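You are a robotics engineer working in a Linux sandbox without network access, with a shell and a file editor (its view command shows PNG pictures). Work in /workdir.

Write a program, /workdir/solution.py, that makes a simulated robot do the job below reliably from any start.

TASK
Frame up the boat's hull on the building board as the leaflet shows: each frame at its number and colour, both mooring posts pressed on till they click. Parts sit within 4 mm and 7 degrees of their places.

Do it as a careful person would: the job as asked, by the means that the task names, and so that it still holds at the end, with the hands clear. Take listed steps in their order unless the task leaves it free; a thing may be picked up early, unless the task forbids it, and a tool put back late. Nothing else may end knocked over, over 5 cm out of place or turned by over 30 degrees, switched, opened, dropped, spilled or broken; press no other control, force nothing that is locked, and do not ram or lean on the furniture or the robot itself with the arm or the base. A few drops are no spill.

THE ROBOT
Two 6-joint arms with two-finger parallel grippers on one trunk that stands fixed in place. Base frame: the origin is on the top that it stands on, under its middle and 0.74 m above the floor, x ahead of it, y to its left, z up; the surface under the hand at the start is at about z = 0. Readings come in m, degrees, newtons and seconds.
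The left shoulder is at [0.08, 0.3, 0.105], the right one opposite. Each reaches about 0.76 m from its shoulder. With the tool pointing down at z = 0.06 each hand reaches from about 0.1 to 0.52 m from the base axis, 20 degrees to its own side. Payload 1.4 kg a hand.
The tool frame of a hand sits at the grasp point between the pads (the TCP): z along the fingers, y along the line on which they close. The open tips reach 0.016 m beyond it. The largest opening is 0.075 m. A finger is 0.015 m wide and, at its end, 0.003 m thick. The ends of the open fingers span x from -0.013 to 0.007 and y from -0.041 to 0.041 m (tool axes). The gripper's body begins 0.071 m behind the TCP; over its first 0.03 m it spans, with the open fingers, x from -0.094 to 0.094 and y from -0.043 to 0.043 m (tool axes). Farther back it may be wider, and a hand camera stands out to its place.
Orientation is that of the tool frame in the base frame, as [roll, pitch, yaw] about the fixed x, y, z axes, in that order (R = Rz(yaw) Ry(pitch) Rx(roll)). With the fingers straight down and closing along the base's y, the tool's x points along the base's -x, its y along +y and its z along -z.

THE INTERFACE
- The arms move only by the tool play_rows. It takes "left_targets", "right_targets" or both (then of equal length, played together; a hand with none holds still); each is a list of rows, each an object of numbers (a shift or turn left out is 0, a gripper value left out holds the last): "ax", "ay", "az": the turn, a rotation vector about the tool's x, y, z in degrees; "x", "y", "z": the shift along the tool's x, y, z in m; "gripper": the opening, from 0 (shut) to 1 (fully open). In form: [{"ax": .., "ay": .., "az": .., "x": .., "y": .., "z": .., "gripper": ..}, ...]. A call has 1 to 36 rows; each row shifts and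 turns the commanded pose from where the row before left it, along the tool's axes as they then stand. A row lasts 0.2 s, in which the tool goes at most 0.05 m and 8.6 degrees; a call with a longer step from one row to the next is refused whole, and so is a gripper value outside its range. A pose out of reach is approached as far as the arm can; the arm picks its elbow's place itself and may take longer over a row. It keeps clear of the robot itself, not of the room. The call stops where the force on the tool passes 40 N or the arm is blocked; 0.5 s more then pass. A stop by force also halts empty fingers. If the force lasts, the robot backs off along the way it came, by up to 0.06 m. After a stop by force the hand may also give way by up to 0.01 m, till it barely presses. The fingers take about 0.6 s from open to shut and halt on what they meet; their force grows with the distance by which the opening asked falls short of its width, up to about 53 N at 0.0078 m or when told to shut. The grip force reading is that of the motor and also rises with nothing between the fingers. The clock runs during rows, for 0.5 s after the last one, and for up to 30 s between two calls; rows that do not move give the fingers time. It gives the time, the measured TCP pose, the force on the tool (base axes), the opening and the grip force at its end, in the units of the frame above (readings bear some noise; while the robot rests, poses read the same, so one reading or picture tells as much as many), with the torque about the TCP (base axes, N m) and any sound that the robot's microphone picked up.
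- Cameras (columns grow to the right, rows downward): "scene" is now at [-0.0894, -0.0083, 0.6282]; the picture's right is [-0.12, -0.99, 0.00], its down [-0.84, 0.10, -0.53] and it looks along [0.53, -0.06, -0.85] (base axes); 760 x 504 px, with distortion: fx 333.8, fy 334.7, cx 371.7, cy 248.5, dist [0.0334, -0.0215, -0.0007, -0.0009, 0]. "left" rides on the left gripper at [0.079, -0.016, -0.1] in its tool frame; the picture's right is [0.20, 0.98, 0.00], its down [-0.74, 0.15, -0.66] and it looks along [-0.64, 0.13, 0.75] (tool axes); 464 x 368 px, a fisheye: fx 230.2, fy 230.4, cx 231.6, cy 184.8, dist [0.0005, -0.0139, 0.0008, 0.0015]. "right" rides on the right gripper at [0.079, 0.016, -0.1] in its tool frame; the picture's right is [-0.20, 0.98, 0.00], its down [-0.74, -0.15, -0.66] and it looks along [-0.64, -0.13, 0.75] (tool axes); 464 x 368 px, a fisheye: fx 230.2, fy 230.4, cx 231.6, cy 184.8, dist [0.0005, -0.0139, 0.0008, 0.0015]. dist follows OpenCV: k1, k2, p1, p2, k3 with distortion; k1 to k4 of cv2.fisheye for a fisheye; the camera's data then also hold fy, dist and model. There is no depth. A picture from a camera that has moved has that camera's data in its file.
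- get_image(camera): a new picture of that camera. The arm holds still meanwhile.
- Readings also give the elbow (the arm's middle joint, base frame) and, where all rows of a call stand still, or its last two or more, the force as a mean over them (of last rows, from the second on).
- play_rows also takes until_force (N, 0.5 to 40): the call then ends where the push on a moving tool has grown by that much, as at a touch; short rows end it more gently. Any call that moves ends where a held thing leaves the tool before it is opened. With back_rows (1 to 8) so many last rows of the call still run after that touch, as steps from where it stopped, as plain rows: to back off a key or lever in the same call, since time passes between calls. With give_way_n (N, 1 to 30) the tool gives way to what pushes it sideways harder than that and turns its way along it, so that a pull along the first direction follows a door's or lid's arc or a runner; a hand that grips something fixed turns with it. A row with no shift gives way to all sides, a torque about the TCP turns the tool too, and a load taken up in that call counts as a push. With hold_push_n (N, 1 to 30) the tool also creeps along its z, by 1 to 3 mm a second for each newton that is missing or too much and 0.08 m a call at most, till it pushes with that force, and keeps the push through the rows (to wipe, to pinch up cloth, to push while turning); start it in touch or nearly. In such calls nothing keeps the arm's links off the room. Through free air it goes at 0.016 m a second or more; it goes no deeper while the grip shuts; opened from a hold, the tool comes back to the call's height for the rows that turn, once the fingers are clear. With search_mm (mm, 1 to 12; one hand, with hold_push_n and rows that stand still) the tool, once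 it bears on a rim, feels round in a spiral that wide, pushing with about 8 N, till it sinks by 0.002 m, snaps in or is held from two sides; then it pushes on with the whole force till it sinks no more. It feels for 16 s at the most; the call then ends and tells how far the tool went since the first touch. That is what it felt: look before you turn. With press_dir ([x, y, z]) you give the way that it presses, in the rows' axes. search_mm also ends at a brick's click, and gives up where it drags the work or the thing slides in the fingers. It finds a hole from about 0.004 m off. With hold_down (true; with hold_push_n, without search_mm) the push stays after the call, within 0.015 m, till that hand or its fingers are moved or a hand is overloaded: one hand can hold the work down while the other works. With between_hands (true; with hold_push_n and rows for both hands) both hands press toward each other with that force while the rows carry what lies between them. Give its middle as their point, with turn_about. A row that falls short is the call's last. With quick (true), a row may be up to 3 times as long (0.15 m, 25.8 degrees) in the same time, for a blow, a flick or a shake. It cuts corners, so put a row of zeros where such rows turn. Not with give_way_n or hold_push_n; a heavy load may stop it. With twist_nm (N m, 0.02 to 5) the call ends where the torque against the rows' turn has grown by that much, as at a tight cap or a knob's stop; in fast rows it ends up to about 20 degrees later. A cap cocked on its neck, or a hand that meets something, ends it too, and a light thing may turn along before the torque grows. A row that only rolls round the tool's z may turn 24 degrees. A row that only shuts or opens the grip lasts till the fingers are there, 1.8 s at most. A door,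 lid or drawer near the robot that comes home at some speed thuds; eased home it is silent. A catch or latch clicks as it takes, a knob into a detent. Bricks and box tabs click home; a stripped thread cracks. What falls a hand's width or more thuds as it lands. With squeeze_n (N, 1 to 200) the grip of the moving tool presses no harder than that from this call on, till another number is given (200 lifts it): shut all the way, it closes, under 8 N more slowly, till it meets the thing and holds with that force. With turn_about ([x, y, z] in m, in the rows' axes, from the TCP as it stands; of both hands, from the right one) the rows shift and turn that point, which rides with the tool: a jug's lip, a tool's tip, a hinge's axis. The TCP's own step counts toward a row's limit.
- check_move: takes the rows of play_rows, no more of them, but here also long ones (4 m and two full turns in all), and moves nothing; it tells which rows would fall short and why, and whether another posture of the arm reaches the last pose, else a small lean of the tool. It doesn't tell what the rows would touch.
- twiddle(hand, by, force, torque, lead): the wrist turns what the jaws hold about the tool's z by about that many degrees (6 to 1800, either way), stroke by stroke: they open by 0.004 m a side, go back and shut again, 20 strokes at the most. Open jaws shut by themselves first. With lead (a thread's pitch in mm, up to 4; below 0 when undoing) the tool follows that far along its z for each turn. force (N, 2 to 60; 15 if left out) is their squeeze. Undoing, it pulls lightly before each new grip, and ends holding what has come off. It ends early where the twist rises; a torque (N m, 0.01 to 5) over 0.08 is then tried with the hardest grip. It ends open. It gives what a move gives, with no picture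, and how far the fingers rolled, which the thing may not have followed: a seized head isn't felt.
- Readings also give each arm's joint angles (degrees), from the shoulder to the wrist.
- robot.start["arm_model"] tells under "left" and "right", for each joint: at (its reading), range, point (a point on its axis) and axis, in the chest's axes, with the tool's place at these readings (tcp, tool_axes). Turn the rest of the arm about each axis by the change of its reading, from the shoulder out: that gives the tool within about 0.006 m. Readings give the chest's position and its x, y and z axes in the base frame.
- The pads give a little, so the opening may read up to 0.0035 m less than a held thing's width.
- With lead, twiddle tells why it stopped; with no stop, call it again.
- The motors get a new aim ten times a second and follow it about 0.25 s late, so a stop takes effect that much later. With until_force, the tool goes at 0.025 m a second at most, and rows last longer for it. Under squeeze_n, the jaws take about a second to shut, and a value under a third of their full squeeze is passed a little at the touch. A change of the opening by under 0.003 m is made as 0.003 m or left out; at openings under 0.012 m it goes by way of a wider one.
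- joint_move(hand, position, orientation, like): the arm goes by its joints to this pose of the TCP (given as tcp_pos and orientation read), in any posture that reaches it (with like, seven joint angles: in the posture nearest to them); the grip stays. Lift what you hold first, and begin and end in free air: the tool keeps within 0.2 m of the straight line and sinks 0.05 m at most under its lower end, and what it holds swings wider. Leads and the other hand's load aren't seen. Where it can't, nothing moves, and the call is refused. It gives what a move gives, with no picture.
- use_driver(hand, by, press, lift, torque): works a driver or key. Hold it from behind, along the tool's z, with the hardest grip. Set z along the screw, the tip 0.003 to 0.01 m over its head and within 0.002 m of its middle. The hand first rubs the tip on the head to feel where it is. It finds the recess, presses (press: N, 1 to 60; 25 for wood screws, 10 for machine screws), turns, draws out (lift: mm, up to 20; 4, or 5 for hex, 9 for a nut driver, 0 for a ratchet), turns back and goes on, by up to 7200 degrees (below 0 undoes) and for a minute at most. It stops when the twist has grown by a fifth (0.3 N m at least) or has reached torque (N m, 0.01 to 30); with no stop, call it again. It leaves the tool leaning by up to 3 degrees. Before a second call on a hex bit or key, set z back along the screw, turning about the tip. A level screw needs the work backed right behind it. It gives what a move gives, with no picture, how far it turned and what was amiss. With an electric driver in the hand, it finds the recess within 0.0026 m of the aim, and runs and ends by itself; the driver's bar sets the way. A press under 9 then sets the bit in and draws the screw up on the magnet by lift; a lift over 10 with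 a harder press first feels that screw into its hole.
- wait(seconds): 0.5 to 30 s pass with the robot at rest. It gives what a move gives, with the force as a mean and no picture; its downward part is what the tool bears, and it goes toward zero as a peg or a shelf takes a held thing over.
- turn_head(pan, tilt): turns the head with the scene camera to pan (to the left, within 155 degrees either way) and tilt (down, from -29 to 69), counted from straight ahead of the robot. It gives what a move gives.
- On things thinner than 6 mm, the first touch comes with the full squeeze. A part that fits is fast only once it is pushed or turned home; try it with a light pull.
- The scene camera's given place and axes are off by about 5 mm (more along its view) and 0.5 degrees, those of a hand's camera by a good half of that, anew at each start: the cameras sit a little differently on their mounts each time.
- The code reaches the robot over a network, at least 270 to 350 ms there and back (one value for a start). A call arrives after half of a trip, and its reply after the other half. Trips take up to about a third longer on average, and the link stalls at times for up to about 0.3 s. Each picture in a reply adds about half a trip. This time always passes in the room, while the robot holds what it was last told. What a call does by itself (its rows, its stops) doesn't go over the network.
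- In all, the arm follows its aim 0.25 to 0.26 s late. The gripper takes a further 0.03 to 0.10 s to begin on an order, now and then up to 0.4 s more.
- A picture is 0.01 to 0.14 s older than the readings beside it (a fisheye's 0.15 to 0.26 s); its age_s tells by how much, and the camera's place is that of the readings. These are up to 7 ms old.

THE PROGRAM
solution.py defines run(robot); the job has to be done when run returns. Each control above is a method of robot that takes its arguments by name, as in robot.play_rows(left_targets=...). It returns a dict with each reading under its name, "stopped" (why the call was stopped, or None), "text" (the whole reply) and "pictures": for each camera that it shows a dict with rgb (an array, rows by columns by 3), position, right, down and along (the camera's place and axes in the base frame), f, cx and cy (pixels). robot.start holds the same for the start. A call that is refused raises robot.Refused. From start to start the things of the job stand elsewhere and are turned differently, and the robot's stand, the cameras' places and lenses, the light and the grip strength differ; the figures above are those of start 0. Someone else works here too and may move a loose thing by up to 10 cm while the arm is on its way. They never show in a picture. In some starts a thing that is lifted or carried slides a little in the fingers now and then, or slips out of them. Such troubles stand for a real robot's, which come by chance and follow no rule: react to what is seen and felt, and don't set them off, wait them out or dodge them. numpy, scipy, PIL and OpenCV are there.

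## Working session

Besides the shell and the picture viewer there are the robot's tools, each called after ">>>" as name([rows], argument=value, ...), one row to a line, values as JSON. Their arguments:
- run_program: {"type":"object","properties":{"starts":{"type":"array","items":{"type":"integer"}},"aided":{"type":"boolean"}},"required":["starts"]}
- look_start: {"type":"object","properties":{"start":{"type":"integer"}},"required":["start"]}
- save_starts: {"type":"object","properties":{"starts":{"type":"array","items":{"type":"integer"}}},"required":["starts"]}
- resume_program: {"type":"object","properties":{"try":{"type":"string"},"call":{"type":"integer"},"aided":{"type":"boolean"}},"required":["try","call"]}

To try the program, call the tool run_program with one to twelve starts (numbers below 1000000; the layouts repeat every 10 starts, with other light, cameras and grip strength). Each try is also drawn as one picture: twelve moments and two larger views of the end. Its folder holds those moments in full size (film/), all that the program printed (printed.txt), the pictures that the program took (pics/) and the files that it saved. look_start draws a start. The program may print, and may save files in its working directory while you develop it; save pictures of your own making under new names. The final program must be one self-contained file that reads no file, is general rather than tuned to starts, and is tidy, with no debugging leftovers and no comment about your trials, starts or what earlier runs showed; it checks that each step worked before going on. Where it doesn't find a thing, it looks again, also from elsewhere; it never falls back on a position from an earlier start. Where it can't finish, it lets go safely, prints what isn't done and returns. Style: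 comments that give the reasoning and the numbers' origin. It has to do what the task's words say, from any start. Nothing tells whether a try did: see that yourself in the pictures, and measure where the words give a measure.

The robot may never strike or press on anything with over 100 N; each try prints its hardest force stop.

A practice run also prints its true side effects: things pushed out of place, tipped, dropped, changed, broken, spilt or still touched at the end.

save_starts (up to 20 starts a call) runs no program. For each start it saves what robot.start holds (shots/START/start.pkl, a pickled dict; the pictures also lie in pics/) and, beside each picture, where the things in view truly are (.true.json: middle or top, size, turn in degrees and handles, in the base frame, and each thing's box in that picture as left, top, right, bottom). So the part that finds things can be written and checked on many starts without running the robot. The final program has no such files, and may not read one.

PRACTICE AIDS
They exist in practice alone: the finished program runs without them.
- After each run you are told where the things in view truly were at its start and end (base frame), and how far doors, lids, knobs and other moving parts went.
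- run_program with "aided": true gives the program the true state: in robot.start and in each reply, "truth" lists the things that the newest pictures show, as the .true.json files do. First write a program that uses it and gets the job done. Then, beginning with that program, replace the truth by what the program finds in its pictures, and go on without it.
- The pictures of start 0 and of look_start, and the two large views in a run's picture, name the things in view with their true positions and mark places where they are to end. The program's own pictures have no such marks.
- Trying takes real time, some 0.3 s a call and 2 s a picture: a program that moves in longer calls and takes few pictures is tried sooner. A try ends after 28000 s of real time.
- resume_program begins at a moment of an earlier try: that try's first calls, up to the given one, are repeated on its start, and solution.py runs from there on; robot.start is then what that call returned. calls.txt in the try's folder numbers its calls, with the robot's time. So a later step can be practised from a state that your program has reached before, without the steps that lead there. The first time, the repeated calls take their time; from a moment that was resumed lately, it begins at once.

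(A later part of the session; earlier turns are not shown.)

View /workdir/tmp/a.png

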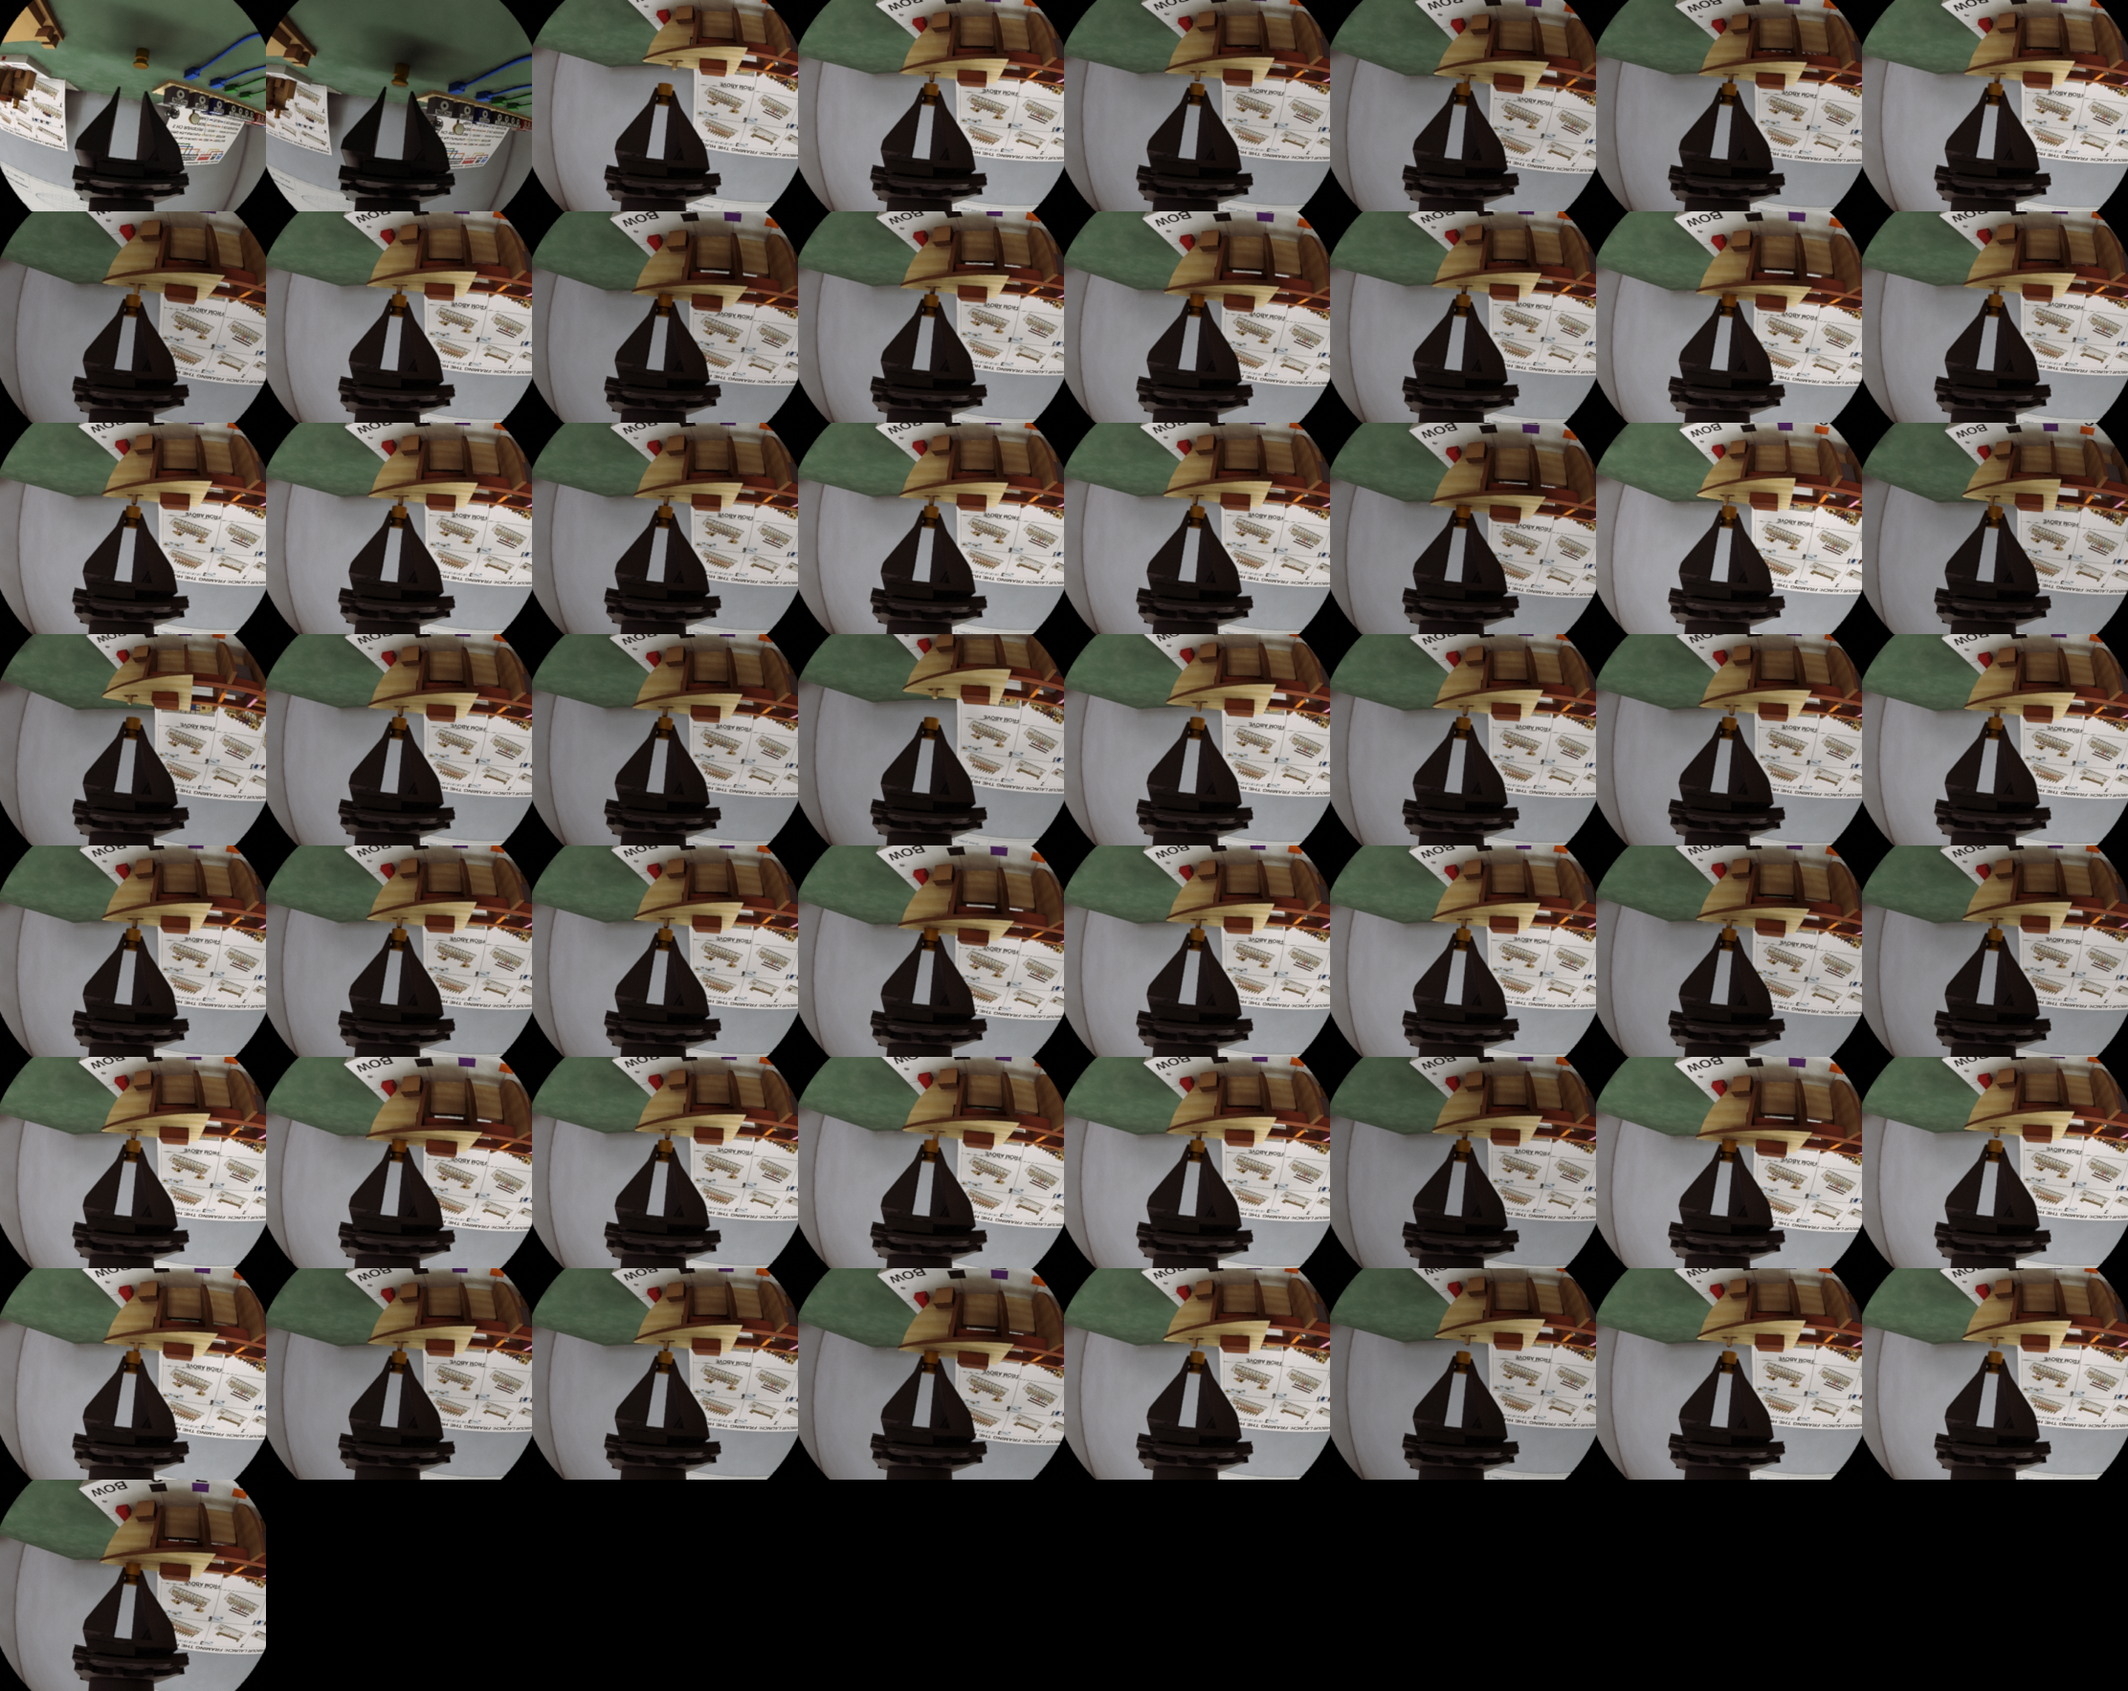

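```bash
cd /workdir && sed -n 372,392p runs/040_start3159/calls.txt; cat src/g_arm.py; grep -n -E 'PARKED|OUT_OF_SIGHT' src/*.py | head -5
```

```text
372 752.7 s play_rows
373 753.1 s get_image
374 766.4 s play_rows
375 768.1 s play_rows
376 769.8 s play_rows
377 771.2 s turn_head
378 771.5 s get_image
379 774.3 s turn_head
380 774.7 s get_image
381 777.9 s turn_head
382 778.4 s get_image
383 780.8 s play_rows
384 784.3 s play_rows
385 785.4 s play_rows
386 787.1 s turn_head
387 787.5 s get_image
388 791.6 s play_rows
389 793.2 s play_rows
390 796.0 s play_rows
391 799.1 s play_rows
392 799.7 s get_image
# ---------------------------------------------------------------- the arms
# A finger's thickness and far edge at five levels of the tool's z, measured in the
# hand cameras' pictures.  Its near face lies at x = 7.
FINGER = np.array([(16, 2.5, -4.2), (0, 4.3, -20.8), (-16, 7.3, -33.8), (-34, 14.2, -49), (-50, 19.9, -60)])
TIP = pose(1.4, 0, 16)  # between the fingers' ends
FULL_OPENING = 75.0
STIFFNESS = np.array([200, 150, 170, 80, 20, 10.0])  # N m / rad, from the joints' give under a push
PARKED = np.array([115, 0, 75, 95, 0, 0.0])       # folded, beside and behind the work
OUT_OF_SIGHT = np.array([135, 28, 42, 97, 0, 0.0])  # hides none of the table from the scene camera


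def finger_shell(sign):
    """The two faces of a finger that a hand camera sees; their edges tell where the camera sits."""
    front = [(0, 16)] + [(sign * thick, z) for z, thick, _ in FINGER] + [(0, -50)]
    inner = [(6.8, 16)] + [(far, z) for z, _, far in FINGER] + [(6.8, -50)]
    return Shape([Solid(front, 0, 6.8, 7, "hand"), Solid(inner, 1, -0.1, 0.1, "hand")])


def finger_bulk(sign):
    """A little more than all that a finger and its slide can hide."""
    solids = [box((-94, 9), (-sign * 40, sign * 26), (-90, -47), "hand")]
    levels = np.linspace(16, -50, 9)
    thick, far = (np.interp(-levels, -FINGER[:, 0], FINGER[:, k]) for k in (1, 2))
    for k in range(8):
        ahead, behind = levels[k] + 0.3, levels[k + 1]
        outline = [(7.3, ahead), (far[k] - 0.5, ahead), (far[k + 1] - 0.5, behind), (7.3, behind)]
        solids.append(Solid(outline, 1, *sorted((-sign * 0.3, sign * thick[k + 1])), "hand"))
    return Shape(solids)


def finger_pose(sign, opening):
    """The fingers splay by 2.5 degrees, so that their tips meet first."""
    return pose(0, sign * (opening / 2 - 0.2), 16, sign * 2.5) @ pose(z=-16)


FINGER_BULKS = {sign: finger_bulk(sign) for sign in (1, -1)}
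WRIST_BULK = Shape([box((-80, -8), (-36, 36), (-215, -90), "hand"), box((-8, 108), (-38, 38), (-130, -86), "hand")])


def hand_bodies(tool, opening):
    """A hand as something that hides things and is in the way."""
    return [Node(finger_pose(sign, opening), None, tool, FINGER_BULKS[sign]) for sign in (1, -1)] + [
        Node(np.eye(4), None, tool, WRIST_BULK)]


def hand_balls(sign, opening):
    """Balls (x, y, z, radius) in the tool's frame that stand for the hand in checks for room."""
    balls = []
    for z in (14.7, 10, 5, 0, -8, -16, -25, -34, -43):
        thick, far = (np.interp(-z, -FINGER[:, 0], FINGER[:, k]) for k in (1, 2))
        radius, splay = thick / 2, (16 - z) * 0.04
        balls += [(x, side * (opening / 2 + radius + splay), z, radius) for side in (1, -1)
                  for x in np.linspace(far + radius, 7 - radius, 2 if z > 3 else 3)]
    balls += [(x, y, -72, 16) for x in (-80, -55, -30, -6) for y in (-29, 0, 29)]
    balls += [(-44, 0, z, 34) for z in (-105, -140, -175)]
    return np.array(balls + [(20, -5 * sign, -114, 15), (50, -10 * sign, -108, 16), (85, -17 * sign, -107, 23)])


def camera_pose(picture):
    axes = Rotation.from_matrix(np.array([picture["right"], picture["down"], picture["along"]]).T)
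    return pose(*np.array(picture["position"]) * 1000, *axes.as_rotvec(degrees=True))


class Mishap(Exception):
    """A step did not work out and has to be tried again."""


class Arm:
    """An arm's readings and command, and what the pictures have taught about its errors.

    The readings are off by a few degrees in the joints.  Those offsets, and the foot's place
    relative to the board, are learnt by a Kalman filter; `fix` is what is left over at one place."""

    def __init__(self, robot, side):
        self.robot, self.side, self.sign = robot, side, 1 if side == "left" else -1
        self.foot = pose(60, 300 * self.sign)
        self.error, self.error_doubt = np.zeros(9), np.diag(np.square([1.5, 1, 1, 2.5, 1.5, 3.5, 6, 6, 1.5]))
        self.fix, self.fresh, self.held, self.snapped, self.other = np.eye(4), True, None, False, None
        self.lag, self.sides, self.glides = np.zeros(6), np.ones(6), 0
        self.friction = np.array([0.05, 0.2, 0.3, 0.7, 0.65, 0.6])
        self.tool = Node(np.eye(4))
        self.palm = Node(np.eye(4), parent=self.tool)
        self.shells = [Node(np.eye(4), None, self.tool, finger_shell(sign)) for sign in (1, -1)]
        self.note(robot.start)
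        self.aim = self.joints
        self.mount = inv(self.foot @ links(self.joints)[-1]) @ camera_pose(robot.start["pictures"][side])
        self.camera = Node(self.mount, [2, 2, 3.4, 0.3, 0.3, 0.3], self.tool)

    def note(self, reply):
        self.reply = reply
        self.snapped |= "snap" in reply["text"]
        turned = Rotation.from_euler("xyz", reply[self.side + "_orientation"], degrees=True)
        reading = pose(*np.array(reply[self.side + "_tcp_pos"]) * 1000, *turned.as_rotvec(degrees=True))
        self.joints = solve(inv(self.foot) @ reading)
        self.tool.local = self.true_pose(self.joints) @ self.fix
        self.opening = reply[self.side + "_width"] * 1000
        self.hand = hand_bodies(self.tool, self.opening)
        for shell, finger in zip(self.shells, self.hand):
            shell.local = finger.local

    def in_the_way(self):
        """The other hand is parked, unless it holds something."""
        return self.other.hand if self.other.held else []

    def true_pose(self, joints, error=None):
        error = self.error if error is None else error
        return shifted(self.foot, error[6:]) @ links(joints + error[:6])[-1]

    def joints_for(self, tools):
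        return solve(inv(shifted(self.foot, self.error[6:])) @ tools @ inv(self.fix)) - self.error[:6]

    def picture(self):
        """A view from the hand camera, with the tool expected where the readings put it."""
        reply = self.robot.get_image(camera=self.side)
        picture = reply["pictures"][self.side]
        self.snapped |= "snap" in reply["text"]
        self.joints = solve(inv(self.foot) @ camera_pose(picture) @ inv(self.mount))
        slopes = self.slopes()
        # Play in the gears: about 0.25 degrees in the wrist, less in the large joints.
        play = np.diag(np.square([0.12, 0.12, 0.12, 0.3, 0.3, 0.3, 0.6, 0.6, 0.6]))
        doubt = slopes @ (play + self.error_doubt * self.fresh) @ slopes.T
        self.tool.expect(self.true_pose(self.joints) @ self.fix, doubt)
        return View(picture, self.camera, self.hand[:2] + self.in_the_way())

    def snapshot(self):
        """A view that keeps its own pose when the arm moves on."""
        view = self.picture()
        tool = Node(self.tool.local, self.tool.doubt)
        view.node, view.fingers = Node(self.camera.local, None, tool), hand_bodies(tool, self.opening)[:2]
        return view

    def slopes(self):
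        back = inv(self.true_pose(self.joints))
        return np.stack([step_of(back @ self.true_pose(self.joints, self.error + nudge)) * 100
                         for nudge in np.eye(9) * 0.01], 1)

    def learn(self, result):
        """Take over the tool pose that a fit found."""
        if self.fresh:
            gain = self.error_doubt @ self.slopes().T @ np.linalg.inv(self.tool.doubt)
            self.error = self.error + gain @ step_of(inv(self.tool.prior) @ self.tool.local)
            self.error_doubt = self.error_doubt - gain @ (self.tool.doubt - result.spread(self.tool)) @ gain.T
            self.error_doubt += np.diag(np.square([0.05] * 6 + [0.3] * 3))  # they change with posture
        self.fix, self.fresh = inv(self.true_pose(self.joints)) @ self.tool.local, False

    def balls(self, joints, opening, load=None):
        """Centres (in the room) and radii of the hand's and the links' balls, for a stack of joints."""
        frames = [shifted(self.foot, self.error[6:]) @ frame for frame in links(joints + self.error[:6])]
        hand = hand_balls(self.sign, opening)
        if load is not None:
            hand = np.vstack([hand, np.insert(load, 3, 2, 1)])
        centres = [np.einsum("nij,kj->nki", frames[4][:, :3, :3], hand[:, :3]) + frames[4][:, None, :3, 3]]
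        for one, other, count in ((3, 2, 2), (2, 1, 5), (1, 0, 5)):
            share = np.arange(count)[:, None] / count
            centres.append(frames[one][:, None, :3, 3] * (1 - share) + frames[other][:, None, :3, 3] * share)
        return np.concatenate(centres, 1), np.concatenate([hand[:, 3], np.full(12, 40.0)])

    def play(self, aims, opening=None, **options):
        """Take the command through these joints, one in each row; False if the call was stopped."""
        rows = [dict(zip(("x", "y", "z", "ax", "ay", "az"), map(float, step * [1e-3, 1e-3, 1e-3, 1, 1, 1])))
                for step in self.steps([self.aim, *aims])]
        if opening is not None:
            rows[0]["gripper"] = float(np.clip(opening / FULL_OPENING, 0, 1))
        for first in range(0, len(rows), 36):
            self.note(self.robot.play_rows(**{self.side + "_targets": rows[first:first + 36]}, **options))
            stopped = self.reply["stopped"] or "out of reach" in self.reply["text"]
            # After a stop, the robot counts on from where it is.
            self.aim = self.joints if stopped else aims[:first + 36][-1]
            if self.held and (self.opening < 1.2 or "left the tool" in self.reply["text"]):
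                part, self.held = self.held, None
                part.lose(fell=True)
                raise Mishap(f"the {part.name} slipped out of the fingers")
            if stopped:
                return False
        return True

    @staticmethod
    def steps(joints):
        tools = links(np.array(joints))[-1]
        return [step_of(inv(one) @ other) for one, other in zip(tools, tools[1:])]

    def paced(self, path, pace, rest=0):
        """Aims along a path of joints, at most `pace` mm apart, and `rest` more at its end."""
        corners = np.array([self.aim, *path])
        fine = np.vstack([np.linspace(one, other, 8, endpoint=False) for one, other in zip(corners, corners[1:])]
                         + [corners[-1:]])
        effort = [max(norm(step[:3]) / pace, norm(step[3:]) / min(pace / 2, 7.5)) for step in self.steps(fine)]
        effort = np.cumsum([0] + effort) + np.arange(len(fine)) * 1e-9
        marks = np.linspace(0, effort[-1], int(np.ceil(effort[-1])) + 1)[1:]
        return [*np.stack([np.interp(marks, effort, joint) for joint in fine.T], 1)] + [corners[-1]] * rest

    def aim_for(self, tools):
        return self.joints_for(tools) + self.lag

    def line(self, goal, pace, rest=0):
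        """Aims along the straight line to a true pose."""
        start = self.true_pose(self.aim - self.lag) @ self.fix
        step = step_of(inv(start) @ goal)
        shares = np.linspace(0, 1, 2 + int(norm(step[:3]) / 15))[1:]
        return self.paced(self.aim_for(np.array([start @ pose(*step * share) for share in shares])), pace, rest)

    def glide(self, goal):
        """Come down to a true pose so that it can be hit again.

        The joints stick, so small corrections do nothing or too much.  Each joint is
        therefore backed off past its friction and eased in from the side that the way
        on down keeps it on.  It then trails its aim by much the same `lag` every time."""
        joints = self.joints_for(goal)
        back = self.joints_for(pose(z=10) @ goal) - joints
        if not self.glides:
            self.sides = np.where(back < -0.01, -1, 1)
            self.lag = -self.sides * self.friction
        back = self.sides * np.maximum(np.abs(back), [0, 1, 1, 2.4, 2.6, 2.6])
        x, y = links(np.array([joints, joints + back]))[-1][:, :2, 3].T
        back[0] = -np.diff(np.arctan2(y, x))[0] / DEG  # the pan hardly sticks; it undoes the swing
        aim = joints + self.lag
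        if not self.play(self.paced([aim + back], 12, 2) + [aim + back * share for share in (0.7, 0.45, 0.25, 0.1, 0, 0)]):
            return False
        self.glides += 1
        log("       lag", self.sides * (self.joints - aim), step_of(links(self.joints)[-1])[:3] - step_of(links(joints)[-1])[:3])
        self.lag = self.lag + (aim - self.joints - self.lag) * (0.85 if self.glides == 1 else 0.6)
        self.friction += (-self.sides * self.lag - self.friction) * 0.15
        return True

    def nudge(self, motions):
        """Take the command, as it stands, through these motions of the room's frame."""
        return self.play(list(self.joints_for(np.array(motions) @ self.true_pose(self.aim) @ self.fix)))

    def shift(self, offsets):
        return self.nudge([pose(*offset) for offset in offsets])

    def springs(self, point):
        """The change of aim that makes a force of one newton, along each axis, at a point of the load."""
        local = apply(inv(self.true_pose(self.joints)), point)
        lever = np.array([apply(self.true_pose(self.joints + nudge), local) - point for nudge in np.eye(6) * 0.01]) * 100
        return lever / STIFFNESS[:, None] / 1000 / DEG ** 2

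    def grip(self, opening):
        self.play([self.aim] * 2, opening)


class Room:
    """All that the arms must keep clear of."""

    def __init__(self):
        self.bodies, self.gaps = [], None

    def family(self, root):
        """A thing and all that it bears."""
        return [body for body in self.bodies if root in body.chain()]

    def set_clutter(self, masks):
        self.gaps = [cv2.distanceTransform((~mask).astype(np.uint8), cv2.DIST_L2, 5) * CELL - CELL / 2 for mask in masks]

    def gap(self, kind, x, y):
        """How far places on the table are from the low things (kind 0) or from the cards (1)."""
        cells = np.rint((np.stack([x, y]) - CELLS[0, 0, :2, None]) / CELL).astype(int)
        return self.gaps[kind][cells[0].clip(0, len(CELLS) - 1), cells[1].clip(0, CELLS.shape[1] - 1)]

    def distance(self, points, limits, without=(), also=()):
        """How far the points are from everything, as far as their limits."""
        x, y, z = points.T
        result = np.minimum(limits, np.hypot(x, y) - 45)  # the camera's mast
        if self.gaps:
            # The low things on the table are at most 50 mm high; the cards lean back by about 30 degrees.
            result = np.minimum(result, np.hypot(self.gap(0, x, y), (z - 50).clip(0)))
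            result = np.minimum(result, np.hypot(self.gap(1, x - 0.5 * z, y), (z - 260).clip(0)))
        for body in [*self.bodies, *also]:
            if body not in without:
                result = body.shape.distance(apply(inv(body.world()), points), result)
        return result

    def clearance(self, arm, joints, opening, load=None, without=(), also=(), floor=0.0, enough=30.0):
        """The least gap between the arm and anything else, for each of a stack of joints."""
        centres, radii = arm.balls(joints, opening, load)
        limits = np.minimum(radii + enough, centres[..., 2] - floor)
        limits[:, -12:] = radii[-12:] + enough
        for y in (300, -300):  # the other arm's foot, and the hand against its own
            column = np.linalg.norm(centres - np.clip(centres, [60, y, 0], [60, y, 130 if y * arm.sign > 0 else 400]), axis=-1)
            count = len(radii) - (5 if y * arm.sign > 0 else 0)
            limits[:, :count] = np.minimum(limits, column - 70)[:, :count]
        upper_arm = np.linalg.norm(centres[:, :-12, None] - centres[:, None, -5:], axis=-1).min(-1) - 50
        limits[:, :-12] = np.minimum(limits[:, :-12], upper_arm)
        gaps = self.distance(centres.reshape(-1, 3), limits.ravel(), without, also).reshape(limits.shape)
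        return (gaps - radii).min(1)


src/g_arm.py:8:PARKED = np.array([115, 0, 75, 95, 0, 0.0])       # folded, beside and behind the work
src/g_arm.py:9:OUT_OF_SIGHT = np.array([135, 28, 42, 97, 0, 0.0])  # hides none of the table from the scene camera
src/i_job.py:26:    def park(self, arm, posture=PARKED):
src/i_job.py:28:        parked, posture = (joints * [arm.sign, 1, 1, 1, 1, 1] for joints in (PARKED, posture))
src/i_job.py:30:        if arm.aim[0] * arm.sign < PARKED[0] - 5:
```

```bash
cd /workdir && cat src/h_plan.py; sed -n '/^class Hunch/,/^class /p' src/*.py | head -60
```

```text
# ---------------------------------------------------------------- parts, grips and seats

def pinches(places, headings, level, width):
    """Ways to hold an upright part, as (tool pose in the part's frame, width, price).

    A place is (x, y, the height that no finger may pass, price); the pads are to meet the part at height `level`."""
    rows = []
    for (x, y, floor, price), heading, pitch in itertools.product(places, headings, range(-15, 61, 5)):
        rise = 5.6 * abs(np.sin(pitch * DEG))  # half the tip's width
        ahead = max(level - floor - rise, 0) * np.tan(pitch * DEG) * 0.6
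        tip = pose(x, y, floor + rise, az=heading) @ pose(ahead) @ pointing(0, pitch)
        rows.append((tip @ inv(TIP), width, price + (max(pitch - 25, -pitch, 0) / 15) ** 2))
    return rows


def clamps(points, axis, width, depths):
    """Ways to hold a fallen part from any side, closing along one of its axes with the tips so far past a point."""
    closing = (pose(az=-90), np.eye(4), pose(ax=90))[axis]
    return [(pose(*point) @ closing @ pose(ay=angle) @ pose(z=depth, az=flip) @ inv(TIP), width, 16 / (0.5 + depth))
            for point, depth, angle, flip in itertools.product(points, depths, range(0, 360, 10), (0, 180))]


class Grips:
    def __init__(self, rows):
        self.poses, self.widths, self.prices = (np.array(column, float) for column in zip(*rows))


class Gate:
    """A height above its seat at which a part can catch, at one of its `ends`, on its way down.

    It is to pass so far `aside` in x and y; the `play` in x and y is 0 where that way does not matter.
    A gate that is too tight to be hit is felt for, with a `draw` to that x, aiming so far (`depth`) below it."""

    def __init__(self, height, play, aside=(0, 0), ends=(0,), draw=0, depth=0):
        self.height, self.play, self.ends, self.draw, self.depth = height, np.array(play, float), np.array(ends), draw, depth
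        self.place = np.append(aside, height).astype(float)

    def level(self, error):
        """The height of the part's highest end."""
        return error[2] + (-self.ends * error[4] * DEG).max()

    def hover(self, tilt):
        """Where the part's lowest end is a good 2 mm above the gate, even when it is 0.3 degrees off."""
        return self.place + UP * (2 + (self.ends * tilt * DEG).max() + np.ptp(self.ends) / 200)


class Hunch:
    """The odds of where a gate lies by the pictures' measure, which is a little biased.  Each miss rules out a place."""

    OFFSETS = np.stack(np.meshgrid(*[np.linspace(-3, 3, 61)] * 2), -1)

    def __init__(self, gate):
        self.play, self.firmness = gate.play, 1.0
        spread = np.square(self.OFFSETS / 0.6).sum(-1)
        self.odds = np.exp(-spread / 2) + 0.04 * np.exp(-spread / 12)

    def miss(self, offset):
        gap = (self.OFFSETS - offset) * (self.play > 0) / (self.play + 1e-9)
        self.odds *= 1 - 0.8 * np.exp(-np.square(gap).sum(-1))

    def best(self):
        """Where to aim, given that the arm scatters by 0.3 mm."""
        odds = cv2.GaussianBlur(self.odds, (0, 0), 3)
        return np.append(self.OFFSETS[np.unravel_index(odds.argmax(), odds.shape)] * (self.play > 0), 0)


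class Seat:
    """A place for a part, in the frame of what bears it (None for the table, or in the `air`).

    The part is clear of its neighbours `rise` above the place, and goes in with this `tilt` about y."""

    def __init__(self, bearer, local, rise, gates=(), tilt=0.0, air=False):
        self.bearer, self.local, self.rise, self.gates, self.tilt, self.air = bearer, local, rise, gates, tilt, air

    def world(self):
        return self.local if self.bearer is None else self.bearer.world() @ self.local

    def passes(self):
        """Offsets, in the room, at which the hand needs room on its way in and out."""
        offsets = [0 * UP, 10 * UP] + ([gate.place + 8 * UP for gate in self.gates] or [20 * UP])
        offsets = np.array(offsets + [np.append(offsets[2][:2], max(self.rise, LOOK_HEIGHT))])
        return offsets * UP + offsets * (1 - UP) @ self.world()[:3, :3].T


class Part(Node):
    """A loose part; it looks the same after a turn by `period` (1 for a round one), and so in all its `ways`.

    The `grips` can put it into one of its `homes`, the `rescues` only get it off the table, where it
    can lie on one of its `faces`.  From afar it looks the same after its `lookalikes` too (both are turns)."""

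    def __init__(self, name, shape, paint, period, homes, grips, rescues=(), faces=(), lookalikes=()):
        super().__init__(np.eye(4), on_table(1, 1), None, shape)
        self.name, self.paint, self.period, self.homes = name, paint, period, homes
        self.middle, self.faces = shape.corners.mean(0), [np.eye(4)] + [pose(0, 0, 0, *face) for face in faces]
        self.radius, self.lookalikes = norm(shape.high - self.middle), lookalikes
        turns = [pose(az=yaw) for yaw in range(0, 360, max(period, 30))]
        if len(shape.solids) == 1 and shape.solids[0].is_box:  # a plain bar has no top or bottom
            turns += [one @ pose(ax=180) for one in turns]
        self.ways = np.array([pose(*self.middle) @ one @ pose(*-self.middle) for one in turns])
        # The last ball is the camera's.  It is a third wider than the camera, which may thus come that much nearer.
        grips = [row for row in grips if self.gaps(*row[:2])[-1] > -7.5]
        self.grips, self.rescues = Grips(grips), Grips(grips + [row for row in rescues if self.gaps(*row[:2]).min() > 2])
        self.seat = self.last_seat = None
        self.done = self.fell = self.tumbled = False

    def gaps(self, hold, width):
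        """How far each of the open hand's balls is from the part, up to 4 mm."""
        balls = hand_balls(1, width + 2 * OPEN_GAP)
        return self.shape.distance(apply(hold, balls[:, :3]), balls[:, 3] + 4) - balls[:, 3]

    def distance_between(self, one, other):
        """How far the part's corners are, at most, from one pose to the other."""
        corners = apply(one, self.shape.corners)
        return min(np.linalg.norm(apply(other @ way, self.shape.corners) - corners, axis=1).max() for way in self.ways)

    def twins(self):
        """The poses that it may have been mistaken for, with its lowest corner as low."""
        turned = [self.world() @ pose(*self.middle, *angles) @ pose(*-self.middle) for angles in self.lookalikes]
        floors = [apply(one, self.shape.corners)[:, 2].min() for one in [self.world(), *turned]]
        return [self.local @ inv(self.world()) @ pose(z=floors[0] - floor) @ one for one, floor in zip(turned, floors[1:])]

    def rest_in(self, seat, doubt):
        self.seat, self.last_seat, self.parent, self.fell = seat, seat, seat.bearer, False
        self.expect(seat.local, doubt)

    def lose(self, fell):
        """It is no longer known where the part is; its pose is the last that it had."""
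        self.seat, self.fell = None, fell
        if fell:
            self.local, self.parent, self.tumbled = self.world(), None, True

    def shun(self, hold):
        """Make a grip that has failed dearer, and those much like it."""
        for grips in (self.grips, self.rescues):
            off = inv(hold @ TIP) @ grips.poses @ TIP
            grips.prices += 5 * ((np.linalg.norm(off[:, :3, 3], axis=1) < 4) & (off[:, 2, 2] > 0.98))

    def centre(self):
        return apply(self.world(), self.middle)

    def error(self, seat):
        """The step from the seat to where the part is, the nearest way round."""
        step = min((step_of(inv(seat.world()) @ self.world() @ way) for way in self.ways), key=lambda step: norm(step[3:]))
        return step * [1, 1, 1, 1, 1, self.period > 1]


def make_parts(board):
    """The parts in the leaflet's order."""
    # The keel passes the blocks well clear of the stern stop, then slides back to it and dips its bow behind the bow stop.
    gates = [Gate(22, (0, 1.2), (12, 0), (-165, 160)), Gate(9, (2.1, 0), (-1, 0), (180,))]
    keel = Part("keel", keel_shape(), "ply", 360, [Seat(board, pose(z=BOARD_TOP), 50, gates, 0.6)],
                pinches([(x, 0, 16, (x / 50) ** 2) for x in range(-120, 121, 40)], (0, 180), 28, 6),
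                clamps([(x, 0, 20) for x in (-40, 0, 40)], 2, 40, (2, 6)), [(90, 0, 0), (-90, 0, 0)])
    parts = [keel]
    for k, x in enumerate(STATIONS):
        homes = [Seat(keel, pose(x, 0, 6, az=yaw), 70, [Gate(34, (1.2, 2.5)), Gate(14, (0, 1.1))]) for yaw in (0, 180)]
        sides = [(0, SECTIONS[k][level] - 2, LEVELS[level] - 4) for level in (5, 4, 3)]
        # The tongue between the notches is 38 mm wide; it counts as less, so that the open fingers stand mid-notch.
        tongue = clamps([(0, 0, 56)], 1, 35.5 if k < 7 else 64.5, (0.5, 2.5, 4)) * (k > 0)
        # The shallower pinch is for a frame that another leans on.
        places = [(0, y, floor, (y / 10) ** 2 + price) for y in (-14, -7, 0, 7, 14) for floor, price in ((38, 0), (46, 16))]
        parts.append(Part(f"frame {k + 1}", frame_shape(k), "ply", 180, homes, pinches(places, (90,), 48, 4),
                          clamps([(0, 11, 30)], 2, 60, (1, 2.5, 6)) + clamps(sides + [(0, 11, 3)], 0, 4, (7, 12)) + tongue,
                          [(0, 90, 0)]))
    for name, paint, x, side in (("servo bed", "navy", -40, 26), ("motor bed", "copper", 0, 32),
                                 ("ballast saddle", "lead", 40, 24)):
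        # A bed goes in between the frames on the robot's side of the keel, since the arms barely reach that high over it.
        homes = [Seat(keel, pose(x, 0, 28, az=90 - 90 * sign), 50, [Gate(38, (1.2, 0), (0, -13 * sign)), Gate(12, (0, 1))])
                 for sign in (1, -1)]
        places = [(x, 0, side - depth, (x / 5) ** 2 + price) for x in (-3, 0, 3, 6) for depth, price in ((12, 0), (8.5, 2))]
        parts.append(Part(name, bed_shape(paint), paint, 180, homes, pinches(places, (0,), side - 5, 36),
                          clamps([(0, 0, 16)], 1, 36, (4,)) + clamps([(0, 0, 16)], 0, 33, (4,)),
                          [(90, 0, 0), (0, 90, 0), (180, 0, 0)], [(0, 0, 90)]))
    # The camera cannot see a held stringer's far end.  So the near end goes in first and is set against
    # the end frame; the far end then drops in by itself.
    gates = [Gate(10, (2, 0.9), (-2.5, 0), (0, 37)), Gate(0, (1, 0), (0.3, 0))]
    homes = [Seat(keel, pose(0, y, 56, az=yaw) @ pose(100), 25, gates, 3) for y in (NOTCH_Y, -NOTCH_Y) for yaw in (0, 180)]
    for name in ("first stringer", "second stringer"):
        parts.append(Part(name, stringer_shape(), "cedar", 180, homes, pinches([(-20, 0, -1, 0), (20, 0, -1, 2)], (0, 180), 5, 8),
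                          clamps([(-100, 0, 5)], 2, 10, (3,)) + clamps([(-100, 0, 5)], 1, 8, (4,)), [(90, 0, 0)], [(90, 0, 0)]))
    for name, end in (("afterdeck", -1), ("foredeck", 1)):
        places = [(-end * 44.8, 0, 5.5, 0)]
        gates = [Gate(15.5, (2, 0.8), (2.5 * end, 0)), Gate(4.3, (0, 0), (2.5 * end, 0), draw=-11 * end, depth=4)]
        homes = [Seat(keel, pose(end * PEG_X, 0, SHEER), 30, gates, 4 * end)]
        parts.append(Part(name, deck_shape(end), "deck", 360, homes,
                          pinches(places, (0, 180), 11, 26) + pinches(places, (90, 270), 11, 27.6)))
    gates = [Gate(11.5, (1.4, 0.6), (-0.8, 0), draw=5, depth=9.5)]
    homes = [Seat(keel, pose(x, 0, 70, az=90), 25, gates, -7) for x in (-PEG_X, PEG_X)]
    grips = [row for heading in range(-60, 61, 30) for row in pinches([(0, 0, 5, (heading / 30) ** 2)], (heading,), 13, 16)]
    for name in ("first post", "second post"):
        parts.append(Part(name, post_shape(), "brass", 1, homes, grips, clamps([(0, 0, 7)], 1, 16, (5,)),
                          [(0, 90, 0), (180, 0, 0)], [(180, 0, 0)]))
    return parts


# ---------------------------------------------------------------- planning

OPEN_GAP, RELEASE_GAP = 5.0, 2.5  # between each finger and the part, before taking it and after letting go
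LOOK_HEIGHT = 40.0
STOP_PRICE = 7.0
Move = collections.namedtuple("Move", "price arm way hold width seat")


def outward(tools):
    """The way in which open fingers come off what lies between them: upward if they can, else straight back."""
    closing = tools[..., :3, 1]
    return unit(np.where(np.abs(closing[..., 2:]) < 0.85, UP - closing * closing[..., 2:], -tools[..., :3, 2]))


def cheapest(moves):
    return min((move for move in moves if move and np.isfinite(move.price)), key=lambda move: move.price, default=None)


class Planner:
    """Finds a part's next move by pricing every arm, grip and seat."""

    def __init__(self, room, arms, part, homes, grips):
        self.room, self.arms, self.part, self.homes, self.grips = room, arms, part, homes, grips
        self.ends = {arm: self.strain(arm, homes, grips, RELEASE_GAP) for arm in arms}

    def strain(self, arm, seats, grips, gap, chosen=True, also=()):
        """For each seat and each grip, the price of the hand's lack of room there.

        8 mm of room are plenty; near a joint's limit, a degree counts as a millimetre."""
        tools = np.array([seat.world() @ pose(ay=seat.tilt) for seat in seats])[:, None] @ grips.poses
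        passes = np.stack([seat.passes() for seat in seats], 1)[:, :, None]
        stack = np.repeat(tools[None], len(passes), 0)
        stack[..., :3, 3] += passes * (1 - UP) + passes[..., 2:] * outward(tools)
        joints = arm.joints_for(stack)
        ease = np.minimum(leeway(joints).min(0) - 2, 8.0) * chosen
        stretched = ((36 - joints[:-1, ..., 2].min(0)).clip(0) / 5) ** 2  # a nearly straight elbow is hard to steer
        for width, there in itertools.product(set(grips.widths), joints):
            some = (ease > 0) & (grips.widths == width)
            if some.any():
                gaps = self.room.clearance(arm, there[some], width + 2 * gap, None, [self.part], also, -2, 8)
                ease[some] = np.minimum(ease[some], gaps)
        return np.where(ease > 0, (8 - ease) ** 2 / 8 + 3 / (ease + 0.2).clip(0.2) + stretched, np.inf)

    def takes(self, arm, places, grips, chosen=True):
        """Prices by place, way and grip; a place is a pose and how far the part has to rise from it."""
        seats = [Seat(None, place @ way, rise) for place, rise in places for way in self.part.ways]
        prices = self.strain(arm, seats, grips, OPEN_GAP, chosen, arm.in_the_way())
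        return prices.reshape(len(places), len(self.part.ways), -1) + grips.prices

    def onward(self, arm, stops):
        """The price of bringing the part home from each of the stops."""
        end = self.ends[arm].min(0)
        return (self.takes(arm, [(stop.world(), stop.rise) for stop in stops], self.grips, np.isfinite(end)) + end).min((1, 2))

    def starts(self, grips):
        place = (self.part.world(), self.part.seat.rise)
        return {arm: self.takes(arm, [place], grips)[0] for arm in self.arms if arm.held is not self.part}

    def move(self, arm, grips, start, seats, ends):
        prices = start.min(0) + ends
        seat, grip = np.unravel_index(prices.argmin(), prices.shape)
        return Move(prices.min(), arm, self.part.ways[start[:, grip].argmin()], grips.poses[grip], grips.widths[grip], seats[seat])

    def home(self):
        grips = self.grips
        return cheapest(self.move(arm, grips, start, self.homes, self.ends[arm]) for arm, start in self.starts(grips).items())

    def to_stop(self, stops, grips, onward=None):
        """The best move to one of the stops; unless given, the price of going home from there counts too."""
        if not stops:
            return None
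        if onward is None:
            onward = np.min([self.onward(arm, stops) for arm in self.arms], 0)
        moves = []
        for arm, start in self.starts(grips).items():
            ends = self.strain(arm, stops, grips, RELEASE_GAP, np.isfinite(start.min(0) + onward[:, None]))
            moves.append(self.move(arm, grips, start, stops, ends + onward[:, None] + STOP_PRICE))
        return cheapest(moves)

    def to_other_hand(self):
        """The best way to hold the part up, upright, so that the other hand can take it home."""
        grips, moves = self.part.rescues, []
        stops = [Seat(None, pose(x, y, z, az=yaw) @ pose(*-self.part.middle), 10, air=True)
                 for x, y, z, yaw in itertools.product((260, 330), (-70, 0, 70), (170, 230), range(0, 360, 30))]
        for arm, start in self.starts(grips).items():
            (other,) = set(self.arms) - {arm}
            onward = self.onward(other, stops)
            ends = self.strain(arm, stops, grips, RELEASE_GAP, np.isfinite(start.min(0) + onward[:, None]))
            for _ in range(25):  # the giving hand is in the way, so the best grips are priced again with it
                move = self.move(arm, grips, start, stops, ends + onward[:, None])
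                if not np.isfinite(move.price):
                    break
                hand = hand_bodies(Node(move.seat.world() @ move.hold), move.width)
                self.room.bodies += hand
                more = self.onward(other, [move.seat])[0] - onward[stops.index(move.seat)]
                del self.room.bodies[-len(hand):]
                moves.append(move._replace(price=move.price + more + 2 * STOP_PRICE))
                ends[:, (grips.poses == move.hold).all((1, 2))] = np.inf
        return cheapest(moves)

    def by_dragging(self):
        """The best way to draw the part into the open, with the shut fingers' ends on its upper side."""
        part, here = self.part, self.part.world()
        points, areas, _ = skin(part.shape)
        points = apply(here, points[unit(areas) @ here[2, :3] > 0.6])
        prices = np.linalg.norm(points - part.centre(), axis=1) / 10 + points[:, 2] / 5  # central and low
        rows = [(inv(here) @ pose(*points[k]) @ pointing(heading, pitch) @ inv(TIP), 0, prices[k] - prices.min() + pitch / 15)
                for k in np.argsort(prices)[:60:6] for heading, pitch in itertools.product(range(0, 360, 30), (0, 15, 30))]
        rows = [row for row in rows if part.gaps(row[0] @ pose(z=-4), -2 * OPEN_GAP).min() > 0]
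        outline, moves = apply(here, part.shape.points[::6]), []

        def gap(points):
            return self.room.distance(points, np.full(len(points), 40.0), [part]).min()

        def price(way):
            rubbing = min(0, *(gap(outline + way * share) + 1 for share in np.linspace(0.1, 1, 10)))
            far = norm((part.centre() + way)[:2] - [300, 0]) - norm(part.centre()[:2] - [300, 0])
            return (40 - gap((outline + way) * (1 - UP))) / 4 - 20 * rubbing + (far + norm(way)) / 30

        ways = [apply(pose(az=heading), [length, 0, 0]) for heading in range(0, 360, 20) for length in (40, 70)]
        for way, arm in itertools.product(sorted(ways, key=price)[:6] if rows else [], self.arms):
            grips, seats = Grips(rows), [Seat(None, shifted(here, way * share), 20) for share in (0, 0.5, 1)]
            prices = self.strain(arm, seats, grips, 0).max(0) + grips.prices + price(way)
            moves.append(Move(prices.min(), arm, None, grips.poses[prices.argmin()], 0, seats[-1]))
        return cheapest(moves)


def route(room, arm, goal, opening):
    """Joints from here to the goal, with the shoulder raising the hand over what lies between."""
    load = None
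    if arm.held:
        load = apply(inv(arm.tool.world()) @ arm.held.world(), arm.held.shape.points[::12])
    ways = np.linspace(arm.aim, goal, 3 + int(np.abs(goal - arm.aim).max() / 6))
    lifts = np.arange(0, 64, 3.0)
    grid = ways[:, None] - lifts[:, None] * np.eye(6)[1]
    # Nothing that may have been overlooked on the table is higher than 70 mm.
    gaps = room.clearance(arm, grid.reshape(-1, 6), opening, load, [arm.held], arm.in_the_way(), 70).reshape(len(ways), -1)
    gaps[:, 1:][links(grid[:, 1:] * [0, 1, 1, 1, 1, 1])[3][..., 0, 3] < 90] = -np.inf  # over the foot, the wrist would flip
    wanted = np.minimum(gaps.max(1, keepdims=True) - 1, 25)
    needed = lifts[(gaps >= wanted).argmax(1)]
    needed = np.max([np.roll(np.pad(needed, 1, "edge"), shift)[1:-1] for shift in (-1, 0, 1)], 0)
    needed = np.minimum(np.maximum.accumulate(needed), np.maximum.accumulate(needed[::-1])[::-1])
    return [*(ways - needed[:, None] * np.eye(6)[1]), goal]


class Hunch:
    """The odds of where a gate lies by the pictures' measure, which is a little biased.  Each miss rules out a place."""

    OFFSETS = np.stack(np.meshgrid(*[np.linspace(-3, 3, 61)] * 2), -1)

    def __init__(self, gate):
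        self.play, self.firmness = gate.play, 1.0
        spread = np.square(self.OFFSETS / 0.6).sum(-1)
        self.odds = np.exp(-spread / 2) + 0.04 * np.exp(-spread / 12)

    def miss(self, offset):
        gap = (self.OFFSETS - offset) * (self.play > 0) / (self.play + 1e-9)
        self.odds *= 1 - 0.8 * np.exp(-np.square(gap).sum(-1))

    def best(self):
        """Where to aim, given that the arm scatters by 0.3 mm."""
        odds = cv2.GaussianBlur(self.odds, (0, 0), 3)
        return np.append(self.OFFSETS[np.unravel_index(odds.argmax(), odds.shape)] * (self.play > 0), 0)


class Seat:
```

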